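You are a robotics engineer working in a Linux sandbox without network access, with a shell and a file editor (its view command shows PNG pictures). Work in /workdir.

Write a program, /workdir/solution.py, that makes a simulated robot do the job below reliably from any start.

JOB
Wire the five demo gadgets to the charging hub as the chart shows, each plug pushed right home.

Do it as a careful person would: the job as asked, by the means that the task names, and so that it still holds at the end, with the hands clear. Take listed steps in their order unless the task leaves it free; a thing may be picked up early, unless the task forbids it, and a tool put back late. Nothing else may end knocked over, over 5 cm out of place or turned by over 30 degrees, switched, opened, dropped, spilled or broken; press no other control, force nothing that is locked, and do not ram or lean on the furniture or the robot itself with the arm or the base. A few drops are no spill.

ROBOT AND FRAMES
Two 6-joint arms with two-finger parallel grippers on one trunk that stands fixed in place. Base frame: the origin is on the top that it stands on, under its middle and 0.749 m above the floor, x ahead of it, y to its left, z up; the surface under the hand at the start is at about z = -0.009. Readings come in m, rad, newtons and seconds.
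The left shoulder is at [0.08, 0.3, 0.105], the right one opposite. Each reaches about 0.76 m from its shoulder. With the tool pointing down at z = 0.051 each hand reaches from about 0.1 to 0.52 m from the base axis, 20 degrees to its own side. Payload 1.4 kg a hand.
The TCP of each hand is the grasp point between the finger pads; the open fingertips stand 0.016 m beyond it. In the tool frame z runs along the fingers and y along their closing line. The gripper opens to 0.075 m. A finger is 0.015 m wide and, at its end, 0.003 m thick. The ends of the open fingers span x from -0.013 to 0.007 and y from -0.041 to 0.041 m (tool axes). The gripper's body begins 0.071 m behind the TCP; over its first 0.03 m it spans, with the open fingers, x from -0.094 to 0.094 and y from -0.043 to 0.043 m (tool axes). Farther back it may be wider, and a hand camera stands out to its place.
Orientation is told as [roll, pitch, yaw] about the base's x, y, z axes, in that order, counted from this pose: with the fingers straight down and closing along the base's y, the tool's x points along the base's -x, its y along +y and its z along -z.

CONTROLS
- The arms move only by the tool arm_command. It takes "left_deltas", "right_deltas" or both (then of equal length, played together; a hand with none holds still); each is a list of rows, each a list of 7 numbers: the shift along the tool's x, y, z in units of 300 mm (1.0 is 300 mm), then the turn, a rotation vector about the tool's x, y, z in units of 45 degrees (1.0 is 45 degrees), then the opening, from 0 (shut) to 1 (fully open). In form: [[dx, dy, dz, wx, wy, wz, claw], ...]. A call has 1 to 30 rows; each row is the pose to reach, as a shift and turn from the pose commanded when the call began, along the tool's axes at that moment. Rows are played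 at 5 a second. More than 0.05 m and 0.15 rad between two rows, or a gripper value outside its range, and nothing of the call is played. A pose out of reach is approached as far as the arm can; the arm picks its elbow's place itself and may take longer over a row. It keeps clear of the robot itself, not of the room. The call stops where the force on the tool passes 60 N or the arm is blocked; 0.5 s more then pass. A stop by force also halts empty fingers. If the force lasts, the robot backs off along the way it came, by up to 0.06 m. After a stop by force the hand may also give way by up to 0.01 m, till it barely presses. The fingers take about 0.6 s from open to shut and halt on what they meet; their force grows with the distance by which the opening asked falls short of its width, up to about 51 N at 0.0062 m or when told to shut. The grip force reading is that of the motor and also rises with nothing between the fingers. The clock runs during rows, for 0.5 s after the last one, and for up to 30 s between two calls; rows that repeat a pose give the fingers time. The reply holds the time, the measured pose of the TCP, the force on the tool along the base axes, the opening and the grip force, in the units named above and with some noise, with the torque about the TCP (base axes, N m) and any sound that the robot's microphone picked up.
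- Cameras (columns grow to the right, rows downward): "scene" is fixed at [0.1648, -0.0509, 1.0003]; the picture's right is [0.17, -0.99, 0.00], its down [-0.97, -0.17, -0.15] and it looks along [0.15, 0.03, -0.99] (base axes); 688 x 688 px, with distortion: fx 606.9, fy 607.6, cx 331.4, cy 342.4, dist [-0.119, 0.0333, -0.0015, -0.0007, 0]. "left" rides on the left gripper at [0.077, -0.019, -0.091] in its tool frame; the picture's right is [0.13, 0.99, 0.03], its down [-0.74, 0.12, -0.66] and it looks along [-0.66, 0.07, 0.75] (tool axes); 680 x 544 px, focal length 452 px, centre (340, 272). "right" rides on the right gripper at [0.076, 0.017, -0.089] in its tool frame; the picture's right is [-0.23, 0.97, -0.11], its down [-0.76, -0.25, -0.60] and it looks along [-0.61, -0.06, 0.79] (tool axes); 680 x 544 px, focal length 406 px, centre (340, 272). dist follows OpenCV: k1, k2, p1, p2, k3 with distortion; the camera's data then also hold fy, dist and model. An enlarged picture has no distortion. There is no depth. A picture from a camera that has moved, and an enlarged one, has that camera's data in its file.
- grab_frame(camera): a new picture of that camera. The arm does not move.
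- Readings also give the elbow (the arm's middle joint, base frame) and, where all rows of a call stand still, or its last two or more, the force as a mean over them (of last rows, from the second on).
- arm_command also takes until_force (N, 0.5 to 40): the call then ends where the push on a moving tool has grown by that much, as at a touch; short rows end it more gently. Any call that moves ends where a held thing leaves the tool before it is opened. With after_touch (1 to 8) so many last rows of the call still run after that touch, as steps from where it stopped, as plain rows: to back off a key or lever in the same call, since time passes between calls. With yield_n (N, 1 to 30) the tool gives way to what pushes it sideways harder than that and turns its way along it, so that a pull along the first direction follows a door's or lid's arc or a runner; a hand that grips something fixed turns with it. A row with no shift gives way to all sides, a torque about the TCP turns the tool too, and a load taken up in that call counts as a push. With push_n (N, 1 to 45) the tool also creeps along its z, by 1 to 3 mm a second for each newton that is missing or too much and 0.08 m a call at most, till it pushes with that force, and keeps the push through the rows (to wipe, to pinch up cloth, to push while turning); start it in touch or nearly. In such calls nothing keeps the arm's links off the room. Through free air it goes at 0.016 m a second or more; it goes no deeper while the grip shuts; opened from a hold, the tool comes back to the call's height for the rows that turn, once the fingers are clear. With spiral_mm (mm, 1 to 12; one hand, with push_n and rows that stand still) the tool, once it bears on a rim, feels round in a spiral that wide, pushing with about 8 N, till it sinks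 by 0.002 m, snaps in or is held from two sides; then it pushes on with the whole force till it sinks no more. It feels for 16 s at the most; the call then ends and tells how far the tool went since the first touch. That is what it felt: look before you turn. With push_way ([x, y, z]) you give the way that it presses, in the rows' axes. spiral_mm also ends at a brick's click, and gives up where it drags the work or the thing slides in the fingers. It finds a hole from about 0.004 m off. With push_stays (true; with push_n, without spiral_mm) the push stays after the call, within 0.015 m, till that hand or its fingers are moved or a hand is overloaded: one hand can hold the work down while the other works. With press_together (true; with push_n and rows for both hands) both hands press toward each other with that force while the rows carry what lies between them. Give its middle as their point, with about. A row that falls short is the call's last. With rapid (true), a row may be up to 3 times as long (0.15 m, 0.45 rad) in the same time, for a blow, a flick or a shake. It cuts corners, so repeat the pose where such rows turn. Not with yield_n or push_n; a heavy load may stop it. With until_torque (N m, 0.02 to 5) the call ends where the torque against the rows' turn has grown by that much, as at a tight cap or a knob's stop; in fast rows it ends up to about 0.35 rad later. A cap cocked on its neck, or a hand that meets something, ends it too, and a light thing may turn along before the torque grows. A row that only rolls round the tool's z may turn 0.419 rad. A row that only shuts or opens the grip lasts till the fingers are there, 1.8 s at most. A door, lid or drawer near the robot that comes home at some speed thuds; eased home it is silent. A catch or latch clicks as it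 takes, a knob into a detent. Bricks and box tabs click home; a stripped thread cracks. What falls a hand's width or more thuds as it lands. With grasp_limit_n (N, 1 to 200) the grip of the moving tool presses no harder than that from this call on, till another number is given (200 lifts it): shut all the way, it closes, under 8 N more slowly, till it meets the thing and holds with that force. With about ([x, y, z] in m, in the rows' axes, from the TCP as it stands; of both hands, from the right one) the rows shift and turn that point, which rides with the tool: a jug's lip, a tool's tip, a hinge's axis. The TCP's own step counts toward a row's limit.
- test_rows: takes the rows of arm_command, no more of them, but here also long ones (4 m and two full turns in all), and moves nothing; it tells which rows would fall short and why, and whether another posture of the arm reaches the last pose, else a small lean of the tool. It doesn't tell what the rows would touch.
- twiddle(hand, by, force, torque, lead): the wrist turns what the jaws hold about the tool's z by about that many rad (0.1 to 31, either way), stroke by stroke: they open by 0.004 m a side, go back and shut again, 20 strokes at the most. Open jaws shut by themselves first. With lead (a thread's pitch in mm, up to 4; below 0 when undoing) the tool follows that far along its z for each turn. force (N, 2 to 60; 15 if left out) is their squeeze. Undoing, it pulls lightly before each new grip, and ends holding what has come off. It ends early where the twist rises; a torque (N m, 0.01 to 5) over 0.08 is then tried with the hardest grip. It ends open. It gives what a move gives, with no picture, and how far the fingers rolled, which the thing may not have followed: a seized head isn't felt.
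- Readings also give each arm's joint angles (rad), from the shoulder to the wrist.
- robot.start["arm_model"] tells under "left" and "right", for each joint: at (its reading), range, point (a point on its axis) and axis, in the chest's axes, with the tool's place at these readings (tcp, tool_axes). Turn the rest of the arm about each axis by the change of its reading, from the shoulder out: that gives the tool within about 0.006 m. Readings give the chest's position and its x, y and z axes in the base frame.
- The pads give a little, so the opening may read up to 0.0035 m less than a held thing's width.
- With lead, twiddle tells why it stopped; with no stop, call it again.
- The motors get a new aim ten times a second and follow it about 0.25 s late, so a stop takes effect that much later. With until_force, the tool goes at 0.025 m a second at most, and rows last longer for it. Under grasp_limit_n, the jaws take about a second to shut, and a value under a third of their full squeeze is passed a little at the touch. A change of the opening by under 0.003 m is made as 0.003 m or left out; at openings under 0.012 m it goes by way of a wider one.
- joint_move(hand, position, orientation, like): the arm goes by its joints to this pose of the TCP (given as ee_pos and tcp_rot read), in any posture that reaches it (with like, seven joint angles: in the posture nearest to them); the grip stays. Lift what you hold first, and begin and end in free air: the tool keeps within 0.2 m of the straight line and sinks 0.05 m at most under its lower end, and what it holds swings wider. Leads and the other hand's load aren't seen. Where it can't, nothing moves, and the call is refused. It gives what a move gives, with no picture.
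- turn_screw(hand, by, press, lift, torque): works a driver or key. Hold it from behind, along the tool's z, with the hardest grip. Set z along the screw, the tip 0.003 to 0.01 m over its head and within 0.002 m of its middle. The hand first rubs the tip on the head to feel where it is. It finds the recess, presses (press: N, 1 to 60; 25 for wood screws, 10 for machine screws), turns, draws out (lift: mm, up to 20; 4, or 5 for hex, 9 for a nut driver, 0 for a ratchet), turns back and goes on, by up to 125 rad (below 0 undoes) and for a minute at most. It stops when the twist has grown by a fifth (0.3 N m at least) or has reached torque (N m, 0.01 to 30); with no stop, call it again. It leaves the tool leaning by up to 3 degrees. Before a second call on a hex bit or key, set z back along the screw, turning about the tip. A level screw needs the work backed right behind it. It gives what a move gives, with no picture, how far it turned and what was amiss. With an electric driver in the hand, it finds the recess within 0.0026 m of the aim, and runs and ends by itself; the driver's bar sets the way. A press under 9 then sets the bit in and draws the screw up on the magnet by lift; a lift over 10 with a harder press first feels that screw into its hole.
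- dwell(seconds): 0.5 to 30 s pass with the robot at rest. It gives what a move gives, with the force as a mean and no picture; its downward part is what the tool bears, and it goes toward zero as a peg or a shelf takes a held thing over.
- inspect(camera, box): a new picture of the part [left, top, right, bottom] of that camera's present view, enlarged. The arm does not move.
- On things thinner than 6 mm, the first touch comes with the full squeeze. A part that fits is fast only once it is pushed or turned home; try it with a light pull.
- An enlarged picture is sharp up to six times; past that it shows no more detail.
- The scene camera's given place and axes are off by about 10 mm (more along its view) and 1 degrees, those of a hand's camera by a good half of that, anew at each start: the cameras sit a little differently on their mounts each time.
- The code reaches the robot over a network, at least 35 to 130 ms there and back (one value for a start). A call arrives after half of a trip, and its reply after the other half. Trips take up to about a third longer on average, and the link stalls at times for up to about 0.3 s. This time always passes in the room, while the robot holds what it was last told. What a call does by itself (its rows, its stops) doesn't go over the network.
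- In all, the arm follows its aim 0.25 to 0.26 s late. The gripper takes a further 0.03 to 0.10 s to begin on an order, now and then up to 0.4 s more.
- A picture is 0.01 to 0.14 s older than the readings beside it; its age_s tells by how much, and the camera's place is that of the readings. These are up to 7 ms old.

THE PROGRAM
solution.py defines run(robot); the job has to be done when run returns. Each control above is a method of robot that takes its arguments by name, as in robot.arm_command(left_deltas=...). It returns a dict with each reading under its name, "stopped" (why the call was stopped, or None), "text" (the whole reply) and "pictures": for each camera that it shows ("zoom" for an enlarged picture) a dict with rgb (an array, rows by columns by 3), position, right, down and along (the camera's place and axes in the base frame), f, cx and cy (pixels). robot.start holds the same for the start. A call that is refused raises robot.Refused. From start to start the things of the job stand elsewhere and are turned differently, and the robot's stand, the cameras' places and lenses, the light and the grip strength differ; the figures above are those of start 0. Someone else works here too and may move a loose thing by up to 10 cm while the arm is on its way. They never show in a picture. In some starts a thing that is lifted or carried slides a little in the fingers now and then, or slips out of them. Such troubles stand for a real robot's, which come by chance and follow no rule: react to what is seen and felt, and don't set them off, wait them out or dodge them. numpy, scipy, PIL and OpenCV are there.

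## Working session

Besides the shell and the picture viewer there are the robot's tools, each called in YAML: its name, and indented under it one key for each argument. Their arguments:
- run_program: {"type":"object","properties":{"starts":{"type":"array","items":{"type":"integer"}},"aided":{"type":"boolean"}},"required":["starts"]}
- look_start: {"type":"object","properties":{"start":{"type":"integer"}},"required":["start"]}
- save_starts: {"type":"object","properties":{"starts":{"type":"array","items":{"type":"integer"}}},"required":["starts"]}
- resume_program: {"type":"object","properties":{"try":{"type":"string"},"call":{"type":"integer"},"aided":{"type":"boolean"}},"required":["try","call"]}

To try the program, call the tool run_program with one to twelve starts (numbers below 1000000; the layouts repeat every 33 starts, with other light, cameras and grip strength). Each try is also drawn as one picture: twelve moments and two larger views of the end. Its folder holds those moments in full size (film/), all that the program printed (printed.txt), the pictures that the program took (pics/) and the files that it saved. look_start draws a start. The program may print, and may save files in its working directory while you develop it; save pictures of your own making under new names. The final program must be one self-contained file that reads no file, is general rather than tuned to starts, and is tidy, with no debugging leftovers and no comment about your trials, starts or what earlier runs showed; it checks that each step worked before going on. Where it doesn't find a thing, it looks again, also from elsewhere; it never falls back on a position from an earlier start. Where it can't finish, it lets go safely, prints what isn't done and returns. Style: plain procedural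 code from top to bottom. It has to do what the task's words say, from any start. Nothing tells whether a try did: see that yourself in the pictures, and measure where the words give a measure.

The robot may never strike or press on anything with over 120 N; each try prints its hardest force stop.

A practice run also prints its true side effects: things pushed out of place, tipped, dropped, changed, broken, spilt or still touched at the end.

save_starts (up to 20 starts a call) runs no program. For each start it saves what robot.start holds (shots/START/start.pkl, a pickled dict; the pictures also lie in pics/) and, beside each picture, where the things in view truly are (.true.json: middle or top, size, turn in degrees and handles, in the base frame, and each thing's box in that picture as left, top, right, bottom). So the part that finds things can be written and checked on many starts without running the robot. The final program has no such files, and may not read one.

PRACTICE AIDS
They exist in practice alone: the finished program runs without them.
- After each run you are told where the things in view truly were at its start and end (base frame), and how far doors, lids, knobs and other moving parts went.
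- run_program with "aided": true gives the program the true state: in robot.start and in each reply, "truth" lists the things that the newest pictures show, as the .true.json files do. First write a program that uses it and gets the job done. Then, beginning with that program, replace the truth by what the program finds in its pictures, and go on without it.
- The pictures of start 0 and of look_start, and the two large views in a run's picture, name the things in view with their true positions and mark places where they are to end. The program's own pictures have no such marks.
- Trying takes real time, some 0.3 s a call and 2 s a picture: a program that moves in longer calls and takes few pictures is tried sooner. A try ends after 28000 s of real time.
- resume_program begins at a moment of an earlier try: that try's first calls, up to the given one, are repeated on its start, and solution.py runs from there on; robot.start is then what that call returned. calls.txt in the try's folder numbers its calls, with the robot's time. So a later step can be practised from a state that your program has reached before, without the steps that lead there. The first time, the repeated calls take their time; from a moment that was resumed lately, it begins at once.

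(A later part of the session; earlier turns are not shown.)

```bash
cd /workdir && wc -l src/*.py && cat src/a_head.py src/h_motion.py
```

```text
   91 src/a_head.py
  139 src/b_arm.py
   93 src/c_cam.py
  164 src/d_scene.py
  138 src/e_rig.py
  129 src/f_hand.py
   62 src/g_chart.py
  123 src/h_motion.py
  147 src/i_survey.py
  308 src/j_plan.py
  334 src/k_act.py
   39 src/l_run.py
 1767 total
"""Wire the demo gadgets to the charging hub as the chart shows."""
import itertools

import cv2
import numpy as np
from scipy import ndimage, optimize
from scipy.spatial.transform import Rotation

MM = 0.001
DEG = np.pi / 180
UP = np.array([0.0, 0.0, 1.0])
FINGERS_DOWN = np.diag([-1.0, 1.0, -1.0])
FULL_OPENING = 0.075
FINGER_HEEL = np.array([6.0, 0.0, 16.0]) * MM      # the fingertips' corner on the camera's side (tool axes)
FINGERTIP = np.array([2.5, 0.0, 13.6]) * MM        # where their outline ends in that camera's view
FINGERTIP_THICKNESS = 2.5 * MM
JOINT_STIFFNESS = np.array([80.0, 80.0, 80.0, 80.0, 10.0, 10.0, 10.0])     # N m / rad
USUAL_LAG = np.array([3.0, 0.0, 2.5]) * MM         # of a hand that moves ahead

# Usual proportions of the plugs and their sockets; the scale of each kind is measured in the grip.
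# A plug's sizes: its body's length, width, height and edge radius, and the length of its metal.
PLUG_SIZE = {"large": np.array([26.3, 16.0, 8.07, 2.38, 8.6]) * MM,
             "small": np.array([27.05, 13.0, 8.25, 2.39, 6.6]) * MM,
             "round": np.array([26.8, 11.0, 10.95, 2.5, 9.1]) * MM}
SOCKET_SIZE = {"large": np.array([13.0, 5.6]) * MM, "small": np.array([9.5, 3.7]) * MM,
               "round": np.array([6.7, 6.7]) * MM}
PORT_PITCH = 0.043
PORT_HEIGHT = 0.019
HUB_HEIGHT = 0.036
GADGET_SOCKET = np.array([0.066, 0.105, 0.065])    # behind the hub's face, from one to the next, over the table
LABEL = np.array([-0.008, 0.0, -0.022])            # a gadget's label, from its socket
CHART = np.array([0.2, 0.0, 0.21])                 # where to look for the chart, from the hub
TABLE_MAP = np.moveaxis(np.mgrid[560:20:-1, 480:-480:-1, 2:3][..., 0], 0, -1) * MM
CARRY_HEIGHT = 0.095
HEEL_BEHIND = {"large": 5.5 * MM, "small": 10 * MM, "round": 7 * MM}       # the middle of a plug's body
PLUGGING_TILTS = {"large": (36, 29, 42), "small": (43,), "round": (40,)}   # degrees, the best first
TILT_AT_TALL_GADGET = np.array([10, 32]) * MM, np.array([50, 40]) * DEG    # by the heel's distance from its face
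FIT_REACHES = (5, 4, 3, 2, 1.2, 0.7, 0.5)                                  # mm, round by round
FINGER_PLAY = 0.008
PAD_GIVE = 0.001
SCALE_SPREAD = {"large": 0.03, "small": 0.005, "round": 0.05}
CORD_REACH = 0.225
CORD_ROUND_CORNER = 0.33                           # its length, were its bend drawn out to a sharp corner
TRIAL_HEIGHTS = ((0,), (0, 0.9, -0.9), (0, 1.7, -1.7))     # mm over the socket as seen, after each sighting
SWAYS = (0.5, 1, 0.3, -0.5, -1, -0.3, 1, 2, 0.6, -1, -2, -0.6, 0)      # N
PUSHES = (19, 24, 29, 35)                                               # N
MOST_TURNS = 14

# The hand as balls (tool x, y, z and radius), and what it has to keep out of as boxes (lowest and highest corner).
FINGER_BALLS = np.array([[5, 1.5, 15, 2], [-6, 1.5, 15, 2], [3, 3, 2, 3], [-18, 3, 2, 3], [2, 4, -10, 4],
                         [-28, 4, -10, 4], [0, 6, -24, 7], [-40, 6, -24, 7], [-3, 9, -38, 9], [-53, 9, -38, 9],
                         [-6, 13, -58, 13], [-80, 13, -58, 13]]) * MM
HAND_BALLS = np.array([[x, y, -88, 18] for x in (-78, -44, -10) for y in (-28, 28)]
                      + [[30, 0, -100, 18], [60, 0, -105, 18], [-44, 0, -120, 40]]) * MM
STAND_BOXES = [([-0.02, -0.02, -1], [0.02, 0.02, 1]), ([-0.045, -0.045, -1], [0.05, 0.045, 0.04]),    # camera pole
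               ([-1, 0.19, -1], [0.105, 0.41, 0.02]), ([-1, 0.25, -1], [0.13, 0.35, 0.15]),           # own base
               ([-1, -0.41, -1], [0.105, -0.19, 0.02]), ([-1, -1, -1], [0.11, -0.22, 0.45])]          # other arm
RIG_BOXES = [([0.058, -0.27, -1], [1, 0.27, 0.05]), ([0.064, -0.25, -1], [1, 0.25, 0.19]),             # riser, gadgets
             ([0.16, -0.36, -1], [1, 0.36, 1])]                                                        # chart


# ---------------------------------------------------------------- geometry

def turn(vector):
    return Rotation.from_rotvec(vector).as_matrix()


def turn_vector(matrix):
    return Rotation.from_matrix(matrix).as_rotvec()


def wrap(angle):
    return (angle + np.pi) % (2 * np.pi) - np.pi


def unit(vector):
    return vector / np.linalg.norm(vector, axis=-1, keepdims=True)


def attitude(heading, tilt):
    """Tool axes with the fingers closing level and leaning ahead along the heading."""
    return turn(UP * heading) @ turn([0.0, -tilt, 0.0]) @ FINGERS_DOWN


def chain(first, second):
    """Product of two poses, each a place and a rotation."""
    return first[0] + first[1] @ second[0], first[1] @ second[1]


def inverse(pose):
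    return -pose[1].T @ pose[0], pose[1].T
# ---------------------------------------------------------------- moving about

def obstacles(world, arm):
    """Boxes to keep the hand out of, each a pose with its lowest and highest corner."""
    base = UP * world["table"], np.diag([1.0, arm["side"], 1.0])
    boxes = [(base, *box) for box in STAND_BOXES]
    if "rig" in world:
        rig = world["rig"]
        frame, half = (rig["origin"], rig["axes"]), 2.6 * rig["pitch"]
        boxes += [(frame, *box) for box in RIG_BOXES + [([0, -half, -1], [0.06, half, HUB_HEIGHT])]]
        for job in world["jobs"]:
            if job["done"]:
                boxes.append((frame, job["socket"] - [0.04, 0.008, 1], job["socket"] + [0, 0.008, 0.005]))
    return boxes


def clearance(world, arm, poses, gap):
    """For each pose, the least distance between the hand and the obstacles."""
    p, R = map(np.array, zip(*poses))
    eye = arm["camera"]["position"] + arm["camera shift"] - 0.012 * arm["camera"]["along"]
    finger = FINGER_BALLS + [0, gap / 2, 0, 0]
    balls = np.vstack([finger, finger * [1, -1, 1, 1], HAND_BALLS, np.r_[eye, 0.018], np.r_[arm["wrist"], 0.04]])
    centres = p[:, None] + balls[:, :3] @ R.transpose(0, 2, 1)
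    outward = unit((centres[:, -1:] - arm["base"]) * [1, 1, 0])
    motor, forearm = centres[:, -1:] + 0.065 * outward + 0.02 * UP, centres[:, -1:] - 0.08 * outward + 0.08 * UP
    centres, radii = np.hstack([centres, motor, forearm]), np.r_[balls[:, 3], 0.045, 0.04]
    least = np.full(len(p), np.inf)
    for (origin, axes), low, high in obstacles(world, arm):
        local = (centres - origin) @ axes
        beyond = np.maximum(low - local, local - high)
        distance = np.linalg.norm(np.maximum(beyond, 0), axis=2) + np.minimum(beyond.max(2), 0)
        least = np.minimum(least, (distance - radii).min(1))
    return least


def raised(pose, height=CARRY_HEIGHT):
    return np.maximum(pose[0], [-np.inf, -np.inf, height]), pose[1]


def routes(world, arm, goal, height=CARRY_HEIGHT):
    """Ways that rise, cross to above the goal and come down; the one that keeps the hand clearest first."""
    start, end = raised(arm["aim"], height), raised(goal, height)
    middle = np.array([0.26, 0.1 * arm["side"], 0.0])
    inward = [(p + np.clip(middle - p, -0.06, 0.06) * [1, 1, 0], R) for p, R in (start, end)]
    ways = []
    for stops in ([], inward[:1], inward[1:], inward, [(p + 0.04 * UP, R) for p, R in inward]):
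        points = [start] + stops + [end]
        poses = [pose for a, b in zip(points, points[1:]) for pose in swing(arm, a, b, 0.035)]
        if min(joint_margin(arm, *pose) for pose in poses) > 0 or not stops:
            tight = np.maximum(0.03 - clearance(world, arm, poses, arm["gap"]), 0)
            ways.append((tight.max() + 0.002 * len(stops), poses))
    if min(r[0] for r in ways) > 0.028: print("TIGHT ROUTE", mm([r[0] for r in ways]))  # DEV
    ways.sort(key=lambda way: way[0])
    return [line(arm["aim"], start, 0.025) + across + line(end, goal, 0.02)
            for tight, across in ways if tight <= max(ways[0][0], 0.028)]


def travel(world, arm, goal, opening=None, height=CARRY_HEIGHT):
    ways = routes(world, arm, goal, height)
    return play(arm, next((way for way in ways if can_follow(arm, way)), ways[0]), opening)


def park(world, arm):
    """Take the hand out to its own side, clear of the table and of the view from above."""
    goal = np.array([0.17, 0.5 * arm["side"], 0.15]), attitude(0.5 * arm["side"], 0.2)
    for height in (CARRY_HEIGHT, 0.13, 0.16):
        if np.linalg.norm(arm["p"] - goal[0]) > 0.03:
            travel(world, arm, goal, height=height)
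            if np.linalg.norm(arm["p"] - goal[0]) > 0.015:
                print("PARK OFF", mm(arm["p"] - goal[0]))  # DEV
                arm["aim"] = arm["p"], arm["R"]


def place_of(arm, point):
    return arm["p"] + arm["R"] @ point


def close_in(arm, pose, opening):
    """Come to just over a grasp, allowing for how far the hand hangs under its aim."""
    move(arm, pose[0] + UP * (0.02 + max(arm["aim"][0][2] - arm["p"][2], 0)), pose[1], 0.012, opening)


def lower(arm, pose, beyond):
    """Let the fingertips down to this pose and so much beyond, or until something stops them."""
    goal = pose[0] + pose[1] @ FINGER_HEEL - beyond * UP
    p = arm["aim"][0] + (arm["aim"][1] - pose[1]) @ FINGER_HEEL
    log = []  # DEV
    for count in range(16):
        error = goal - place_of(arm, FINGER_HEEL)
        over_it = count > 1 or np.linalg.norm(error[:2]) < max(0.002, -error[2] - 0.014)
        p = p + error * [0.8, 0.8, 0] + UP * over_it * np.clip(0.6 * error[2], -0.006, -0.003)
        move(arm, p, pose[1], 0.005)
        height = (place_of(arm, FINGER_HEEL) - goal)[2]
        log.append(mm(place_of(arm, FINGER_HEEL) - goal))  # DEV
        stalled = over_it and count > 0 and height > -error[2] - 0.0007
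        if height < 0 or arm["p"][2] - p[2] > (0.007 if stalled else 0.019):
            break
    print("  lower", log[0], [x[2] for x in log], log[-1], mm(arm["p"][2] - p[2]))  # DEV


def wound_up(arm, pose, point, force):
    """The aim that winds up the joints' springs so that a point of the tool, held at this pose, pushes with this force."""
    q = joint_angles(arm, *pose)
    if q is None:
        return pose
    places = np.array([chain(tool_pose(arm, q + change), (point, np.eye(3)))[0] for change in 1e-5 * np.eye(8, 7)])
    levers = (places[:7] - places[7]) / 1e-5
    low, high = arm["range"].T
    return tool_pose(arm, np.clip(q + levers @ force / JOINT_STIFFNESS, low + 0.02, high - 0.02))


def through(poses):
    return [pose for start, end in zip(poses, poses[1:]) for pose in line(start, end, 0.025)]


def poke(arm, pose, tip, way):
    """Back off, run in to the pose and lean on what is there. Returns how far the tip ends from its place."""
    p, R = pose[0] + arm["lag"], pose[1]
    run_in = [(p - way * back * MM, R) for back in (16, 16, 10, 5, 2, 0)]
    play(arm, through([arm["aim"]] + run_in + [wound_up(arm, (p, R), tip, force * way) for force in (1, 2)]))
    error = place_of(arm, tip) - pose[0] - R @ tip
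    arm["lag"] = arm["lag"] - 0.55 * np.clip(error - way * (error @ way), -0.004, 0.004)
    return error
```

```bash
cd /workdir && cat src/k_act.py src/l_run.py
```

```text
# ---------------------------------------------------------------- taking and laying down

def set_fingers(arm, opening):
    play(arm, [arm["aim"]] * 3, opening)


def roll_of(pose):
    return np.arctan2(pose[1][2, 1], pose[1][2, 2])


def grasp_pose(step, pose):
    """The hand's pose on a plug that lies so, following its slope and roll as far as the table and the plan allow."""
    roll, slope, heading = Rotation.from_matrix(pose[1]).as_euler("xyz")
    planned = roll_of(step["spot"])
    roll = planned if abs(planned) > DEG else np.clip(roll, -22 * DEG, 22 * DEG) * (abs(roll) < 62 * DEG)
    R = Rotation.from_euler("xyz", [roll, np.clip(slope, -3 * DEG, 10 * DEG), heading]).as_matrix()
    p, R = chain((pose[0], R), step["grip"])
    return p - step["arm"]["overreach"] * np.cross(R[:, 1], UP), R


def spot_plug(world, arm, job, expected):
    """Pose of the job's plug under the hovering hand; None if it isn't there."""
    picture = look(arm, expected[0], 1.5)
    masks = colour_masks(picture["rgb"], world["hues"], 0.13)
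    spot = thickest_spot(picture, masks[job["lead"]], masks.sum(0) - masks[job["lead"]], expected[0], 0.045)
    dump("spot", (picture, world["hues"], job, plug_size(world, job["kind"]), expected))  # DEV
    if spot is None:
        print("  no spot")  # DEV
        return None

    def best_fit(kind):
        best, spread = (None, None, 0), np.r_[0.02, 0.02, 0.01, np.array([12, 6, 15]) * DEG]
        for roll in (0, 30, -30) if kind == "round" else (0, 90, 45, -45):
            if best[2] < 0.78:
                R = expected[1] @ turn([roll * DEG, 0, 0])
                fit = fit_plug(picture, world["hues"][job["lead"]], plug_size(world, kind), (spot, R), (expected[0], R), spread)
                best = fit if fit[2] > best[2] * 1.12 else best
        return best

    own, other = best_fit(job["kind"]), other_end(world, job)
    rival = 0 if other["done"] else best_fit(other["kind"])[2]
    if own[2]: print("  spot", mm((own[0] - expected[0]) @ expected[1], 0), dg(turn_vector(expected[1].T @ own[1]), 0), own[2], rival)  # DEV
    return None if own[2] < 0.25 or rival > max(own[2] + 0.1, 0.78) else own[:2]


def held_plug(world, arm, job, held):
    """Pose of the plug in the hand's frame, starting from where it was; None if the fingers don't hold it."""
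    kind, size = job["kind"], plug_size(world, job["kind"])
    if abs(arm["gap"] + PAD_GIVE - size[1]) > 0.0015:
        print("  gap wrong", mm(arm["gap"]))  # DEV
        return None
    picture = look(arm, place_of(arm, arm["lean"] @ FINGER_HEEL), 3.2)
    hand = picture["p"], picture["R"]
    start, spread = chain(hand, held), np.r_[0.005, 0.002, 0.004, np.array([5, 8, 3]) * DEG]
    *pose, agreement = fit_plug(picture, world["hues"][job["lead"]], size, start, start, spread, gripper_mask(picture, 0.001))
    dump("held", (picture, world["hues"][job["lead"]], size, start))  # DEV
    if agreement < 0.28:
        print("  held poor", agreement)  # DEV
        return None
    p, R = chain(inverse(hand), pose)
    eye, scale = arm["camera"]["position"] + arm["camera shift"], world["scale"][kind]
    if abs(R[1, 2]) < 0.05:
        # Held flat, the plug lies midway between the fingers; where it seems to lie aside, its size is misjudged.
        note_scale(world, kind, scale * (1 + np.clip(p[1] / eye[1], -0.05, 0.05)), 0.3 * MM / abs(eye[1]))
    held = eye + (p - eye) * world["scale"][kind] / scale, R
    print("  held", mm(heel_and_tilt(held)[0]), dg(turn_vector(R.T @ FINGERS_DOWN)), agreement, "gap", mm(arm["gap"]), round(world["scale"][kind], 3))  # DEV
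    return held


def heel_and_tilt(held):
    """The fingers' heel in the frame of the plug that they hold, and how far they lean along it."""
    p, R = inverse(held)
    return p + R @ FINGER_HEEL, np.arctan2(R[0, 2], -R[2, 2])


def grip_error(held, grip):
    """How far the plug sits from where it should in the fingers; up to 1 is good."""
    (heel, tilt), (right_heel, right_tilt) = heel_and_tilt(held), heel_and_tilt(inverse(grip))
    along, _, up = heel - right_heel
    return max(along / 0.0035, -along / 0.004, up / 0.0022, abs(held[1][1, 2]) / 0.3,
               (right_tilt - tilt) / (8 * DEG), (tilt - right_tilt) / (46 * DEG - right_tilt))


def take_plug(world, job, step, pose):
    """Close the fingers on the plug's body with their tips on the table. Returns its pose in the hand, or None."""
    arm, grip, exactly, kind = step["arm"], step["grip"], step["action"] == "plug in", job["kind"]
    for tolerance in (1, 1.3, np.inf):
        size, grasp = plug_size(world, kind), grasp_pose(step, pose)
        if min(joint_margin(arm, *grasp), joint_margin(arm, *raised(grasp))) < 0.02:
            print("  out of reach")  # DEV
            return None
        close_in(arm, grasp, size[1] + FINGER_PLAY)
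        picture = look(arm, pose[0], 2.6)
        spread = np.r_[0.006, 0.006, 0.006, np.array([6, 3, 4]) * DEG]
        before = pose  # DEV
        *pose, agreement = fit_plug(picture, world["hues"][job["lead"]], size, pose, pose, spread, gripper_mask(picture, 0.001))
        print("  refit", mm((pose[0] - before[0]) @ before[1]), dg(turn_vector(before[1].T @ pose[1])), agreement); dump("refit", (picture, world["hues"][job["lead"]], size, before))  # DEV
        grasp = grasp_pose(step, pose)
        if agreement < 0.2 or joint_margin(arm, *grasp) < 0.02:
            return None
        lower(arm, grasp, 0.0015)
        set_fingers(arm, 0)
        width, hand = arm["gap"] + PAD_GIVE, (arm["p"], arm["R"])
        held = chain(inverse(grasp), pose)
        if abs(width - size[1]) < 0.0012:
            if not exactly:
                return held
            move(arm, hand[0] + 0.03 * UP, step=0.012)
            seen = held_plug(world, arm, job, held)
            if seen:
                arm["overreach"] += 0.5 * np.clip(heel_and_tilt(seen)[0][0] + HEEL_BEHIND[kind], -0.005, 0.005)
            if not seen or grip_error(seen, grip) < tolerance:
                return seen or held
            lower(arm, hand, -0.001)
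            pose = chain((arm["p"], arm["R"]), seen)
        elif abs(width - size[2]) < 0.001:
            print("  gap edge")  # DEV
            note_failure(job, "rolled")
            return None if exactly else chain(inverse(grip), (np.zeros(3), turn([np.pi / 2, 0, 0])))
        else: print("  gap", mm(arm["gap"])); dump("badgap", look(arm, place_of(arm, FINGER_HEEL), 2.5))  # DEV
        set_fingers(arm, size[1] + FINGER_PLAY)
    return None


def take_cord(world, arm, job, spot, grip):
    """Close the fingers on the job's cord near this spot."""
    picture = look(arm, spot[0], 1.5)
    across = np.arange(-35, 35.1, 0.5)
    area = patch(spot[0], heading_of(spot[1][:, 0]), np.arange(-4, 5), across)
    mask = colour_masks(picture["rgb"], [world["hues"][job["lead"]]])[0]
    cover = ndimage.gaussian_filter1d(sample(mask, project(picture, area)).mean(0), 3)
    best = np.argmax(cover - 0.005 * np.abs(across))
    print("  cord at", across[best], round(float(cover[best]), 2))  # DEV
    if cover[best] < 0.3:
        return False
    grasp = chain((area[4, best], spot[1]), grip)
    close_in(arm, grasp, 0.018)
    lower(arm, grasp, 0.02)
    set_fingers(arm, 0)
    print("  cord gap", mm(arm["gap"]))  # DEV
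    return 0.0005 < arm["gap"] < 0.005


def let_go(arm):
    """Open the fingers a little and draw them back along their length."""
    set_fingers(arm, max(arm["gap"] + 0.01, 0.016))
    move(arm, arm["aim"][0] - 0.03 * arm["aim"][1][:, 2], step=0.01)


def lay_down(world, arm, pose, height):
    """Carry what the hand holds at this height to the pose, and leave it on the table."""
    if travel(world, arm, (pose[0] + 0.02 * UP, pose[1]), height=height):
        lower(arm, pose, 0.02)
    let_go(arm)


def lay_plug(world, arm, pose, grip, height):
    """Lay a plug down from behind, so that its cord trails in line with it."""
    ahead = chain(pose, inverse(grip))[1][:, 0]
    starts = [(pose[0] - run * ahead + 0.03 * UP, pose[1]) for run in (0.07, 0.05, 0.03)]
    start = next((start for start in starts if strain(world, arm, start) < 0.7), None)
    if start:
        travel(world, arm, start, height=height)
    lay_down(world, arm, pose, 0.03 if start else height)


def lay_flat(world, job, step, held):
    """Lay the plug at its new place, with the hand rolled over so that the plug settles on a broad face."""
    arm, roll = step["arm"], roll_of(chain(step["grip"], held))
    rolls = [] if abs(roll) < 70 * DEG else [55, -55][::(-1) ** job["turns"]]
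    for angle in rolls + [0]:
        grip = chain((np.zeros(3), turn([angle * DEG, 0, 0])), step["grip"])
        pose = laying_pose(world, arm, step["places"], grip)[1]
        if pose:
            print("  lay flat", angle)  # DEV
            return lay_plug(world, arm, pose, grip, 0.055)


# ---------------------------------------------------------------- plugging in

def plugging_pose(world, arm, job, held, tip_place):
    """The tool's pose that holds the plug square to the sockets with its tip here, and that tip in the tool's frame.

    The hand leans back a little more where it would meet a tall gadget before the plug is home.
    """
    size, (heel, tilt) = plug_size(world, job["kind"]), heel_and_tilt(held)
    needed = np.interp(size[0] / 2 - heel[0], *TILT_AT_TALL_GADGET) * (job["kind"] == "small")
    axes = world["rig"]["axes"] @ turn([0, -np.clip(needed - tilt, 0, 3 * DEG), 0])
    tip = chain((np.zeros(3), arm["lean"]), chain(held, (np.array([size[0] / 2 + size[4], 0, 0]), np.eye(3))))
    return chain((tip_place, axes), inverse(tip)), tip[0]


def sighting_offset(world, arm, job, held):
    """Where to set the plug's tip on the face so that the camera sees the socket over the plug, between the fingers."""
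    size = plug_size(world, job["kind"])
    eye = (arm["camera"]["position"] + arm["camera shift"] - held[0]) @ held[1]
    notch = np.array([0, 0, (size[2] + SOCKET_SIZE[job["kind"]][1]) / 2 + 0.0018])
    stretch = (size[0] / 2 + size[4] - eye[0]) / (size[0] / 2 - np.array([0, 0.01, 0]) - eye[0])
    return world["rig"]["axes"] @ ((eye + (notch - eye) * stretch) * [0, -1, -1])


def first_look(world, arm, job, held):
    """Hold the plug aside and find its socket. Returns the plug's pose in the hand, the socket and the camera's place."""
    rig, kind, aside = world["rig"], job["kind"], -np.sign(arm["camera"]["position"][1])
    expected, best = arm["origin"] + rig["axes"] @ job["socket"], (0.63, None, None)
    for offset in ([-35, 24 * aside, 13 if kind == "large" else 20], [-35, -26 * aside, 30], [-45, 10 * aside, 40],
                   [-30, 40 * aside, 25]):
        travel(world, arm, plugging_pose(world, arm, job, held, expected + rig["axes"] @ offset * MM)[0])
        take_lean(arm, rig)
        seen = held_plug(world, arm, job, held)
        if seen is None and arm["gap"] < 0.006:
            break
        picture = look(arm, expected, 3.5)
        socket, score = find_socket(picture, rig, kind, world["scale"][kind], expected, 0.017)
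        print("  socket", mm((socket - expected) @ rig["axes"]), round(float(score), 2)); dump("first", (picture, rig, kind, world["scale"][kind], expected))  # DEV
        if score < 0.8:
            socket = on_face(rig, picture["position"], socket, expected)
        confirmed = best[1] is not None and np.linalg.norm(((socket - best[1]) @ rig["axes"])[1:]) < 0.006
        best = max(best, (score, socket, picture["position"]), key=lambda sighting: sighting[0])
        if seen and (best[0] > 0.75 or confirmed):
            return (seen, *best[1:])
    return (seen, *best[1:]) if best[1] is not None else (None, None, None)


def sight_socket(world, arm, job, held, socket, eye):
    """Set the plug's tip on the face under the socket, and find the socket anew from there."""
    rig, kind = world["rig"], job["kind"]
    log = []  # DEV
    for _ in range(5):
        pose, tip = plugging_pose(world, arm, job, held, socket + sighting_offset(world, arm, job, held))
        error = poke(arm, pose, tip, rig["axes"][:, 0]) @ rig["axes"]
        socket = on_face(rig, eye, socket, place_of(arm, tip))
        log.append(mm(error))  # DEV
        if (np.abs(error) < [0.002, 0.0012, 0.0012]).all():
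            break
    print("  sight", *log)  # DEV
    picture = look(arm, socket - 0.008 * UP, 3.2)
    p, R = chain((picture["p"], picture["R"]), held)
    body = cv2.convexHull(project(picture, p + body_points(plug_size(world, kind)) @ R.T).astype(np.int32))
    hidden = cv2.fillConvexPoly(gripper_mask(picture, 0.0004), body, 1)
    seen, score = find_socket(picture, rig, kind, world["scale"][kind], socket, 0.006, hidden)
    print("  close", mm((seen - socket) @ rig["axes"]), round(float(score), 2)); dump("close", (picture, rig, kind, world["scale"][kind], socket, seen, held))  # DEV
    return seen if score > 0.62 else socket


def push_home(world, arm, job, held, target):
    """Set the plug's tip on the target, wiggle it in and push. Returns "home", "stuck" or "missed"."""
    axes = world["rig"]["axes"]
    inward, left, _ = axes.T
    pose, tip = plugging_pose(world, arm, job, held, target)

    def depth():
        return (place_of(arm, tip) - target) @ inward

    def push(*efforts):
        aims = []
        for ahead, aside, nod in efforts:
            R = turn(-left * nod * DEG) @ pose[1]
            resting = target + arm["lag"] + depth() * inward - R @ tip, R
            aims.append(wound_up(arm, resting, tip, ahead * inward + aside * left))
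        play(arm, through([arm["aim"]] + aims))
        log.append((efforts[len(efforts) // 2][0], *mm((place_of(arm, tip) - target) @ axes)))  # DEV

    log = []  # DEV
    for count in range(6):
        error = poke(arm, pose, tip, inward) @ axes
        log.append(mm(error))  # DEV
        if error[0] > 0.0012 or (np.abs(error[1:]) < np.array([1.0, 0.5]) * (1 + 0.15 * count) * MM).all():
            break
    print("  poke", *log); log = []  # DEV
    snaps = arm["heard"].count("snap")
    push(*[(2, sway, 0) for sway in SWAYS], *[(force, 0, 0) for force in (5, 8, 11, 14, 14)])
    for force in PUSHES + (None,):
        push((6, 0, 0), (2, 0, 0))
        if arm["heard"].count("snap") > snaps or depth() < 0.0018 or force is None:
            break
        nod = 3 * (force > PUSHES[0])
        push((force / 2, 0, -nod), (force, 0, -nod), (force, 1.5, nod), (force, -1.5, nod), (PUSHES[0], 0, 0))
    outcome = "home" if arm["heard"].count("snap") > snaps else "stuck" if force is None else "missed"
    print("  push", outcome, *log, spy(world, arm, job, outcome))  # DEV
    push((0, 0, 0))
    for force in (6, 12, 18, 24):
        if outcome != "home" and depth() > 0.0005:
            push((-force / 2, 0, 0), (-force, 1, 0), (-force, -1, 0), (-force, 0, 0))
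            print("  pulled", mm(depth()))  # DEV
    return outcome


def plug_in(world, arm, job, held, grip):
    """Bring the held plug to its socket and push it home."""
    arm["lag"] = world["rig"]["axes"] @ USUAL_LAG
    for heights in TRIAL_HEIGHTS:
        held, socket, eye = first_look(world, arm, job, held)
        if not held or grip_error(held, grip) > 1.8:
            break
        socket = sight_socket(world, arm, job, held, socket, eye)
        for height in heights:
            outcome = push_home(world, arm, job, held, socket + UP * height * MM)
            if outcome == "home":
                return True
            if outcome == "stuck":
                break
        move(arm, arm["p"] - 0.03 * world["rig"]["axes"][:, 0], arm["R"], 0.01)
    return False


def carry_out(world, job, step):
    """Do one planned step, and note where it failed."""
    arm, grip, action = step["arm"], step["grip"], step["action"]
    arm["lean"] = np.eye(3)
    grasp = chain(step["spot"], grip)
    note_failure(job, action + arm["name"])
    if not travel(world, arm, hover_pose(grasp), 0.03):
        return
    if action == "tug":
        held = take_cord(world, arm, job, step["spot"], grip)
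    else:
        pose = spot_plug(world, arm, job, step["spot"])
        if pose is None or (action == "plug in" and abs(roll_of(pose)) > 38 * DEG):
            note_failure(job, "rolled" if pose else "not there")
            return
        held = take_plug(world, job, step, pose)
    if not held:
        let_go(arm)
    elif action == "tug":
        lay_down(world, arm, step["lay"], 0.035)
    elif action == "shift":
        lay_flat(world, job, step, held)
        job["misses"] = [miss for miss in job["misses"] if miss[1] != "rolled"]
    elif grip_error(held, grip) < 1.6 and plug_in(world, arm, job, held, grip):
        job["done"] = True
        let_go(arm)
    elif arm["gap"] > 0.0005:
        lay_plug(world, arm, laying_pose(world, arm, laying_places(world, job), grip)[1] or grasp, grip, CARRY_HEIGHT)
# ---------------------------------------------------------------- the job

def wire_up(world):
    """Plug in one plug after another, looking at the table anew before each step."""
    while True:
        look_from_above(world)
        pending = [job for job in world["jobs"] if not job["done"] and job["turns"] < MOST_TURNS
                   and (its_turn(world, job) or hemmed_in(world, job))]
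        if not pending:
            return
        for job in sorted(pending, key=lambda job: awkwardness(world, job)):
            if not job["plug"] or (not job["plug"]["score"] and job["turns"] % 3 == 2):
                print("LOOK WITH HANDS")  # DEV
                look_with_hands(world)
            step = job["plug"] and plan_step(world, job)
            if step:
                break
            print("NO PLAN", job["name"])  # DEV
        report(world, job, step, pending)  # DEV
        job["turns"] += 1 if step else 3
        if step:
            carry_out(world, job, step)
        print("RESULT", job["name"], job["done"])  # DEV


def run(robot):
    world = {"robot": robot, "arms": [make_arm(robot, name) for name in ("left", "right")],
             "view": robot.start["pictures"]["scene"], "table": 0.0, "scale": dict.fromkeys(PLUG_SIZE, 1.0),
             "scale weight": {kind: spread ** -2 for kind, spread in SCALE_SPREAD.items()}, "gadgets": {}, "jobs": []}
    missing = take_stock(world)
    if missing:
        print(f"Nothing is wired: could not find {missing}.")
    else:
        wire_up(world)
    for arm in world["arms"]:
        park(world, arm)
    for job in world["jobs"]:
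        if not job["done"]:
            print(f"Not plugged in: {job['name']}.")
```

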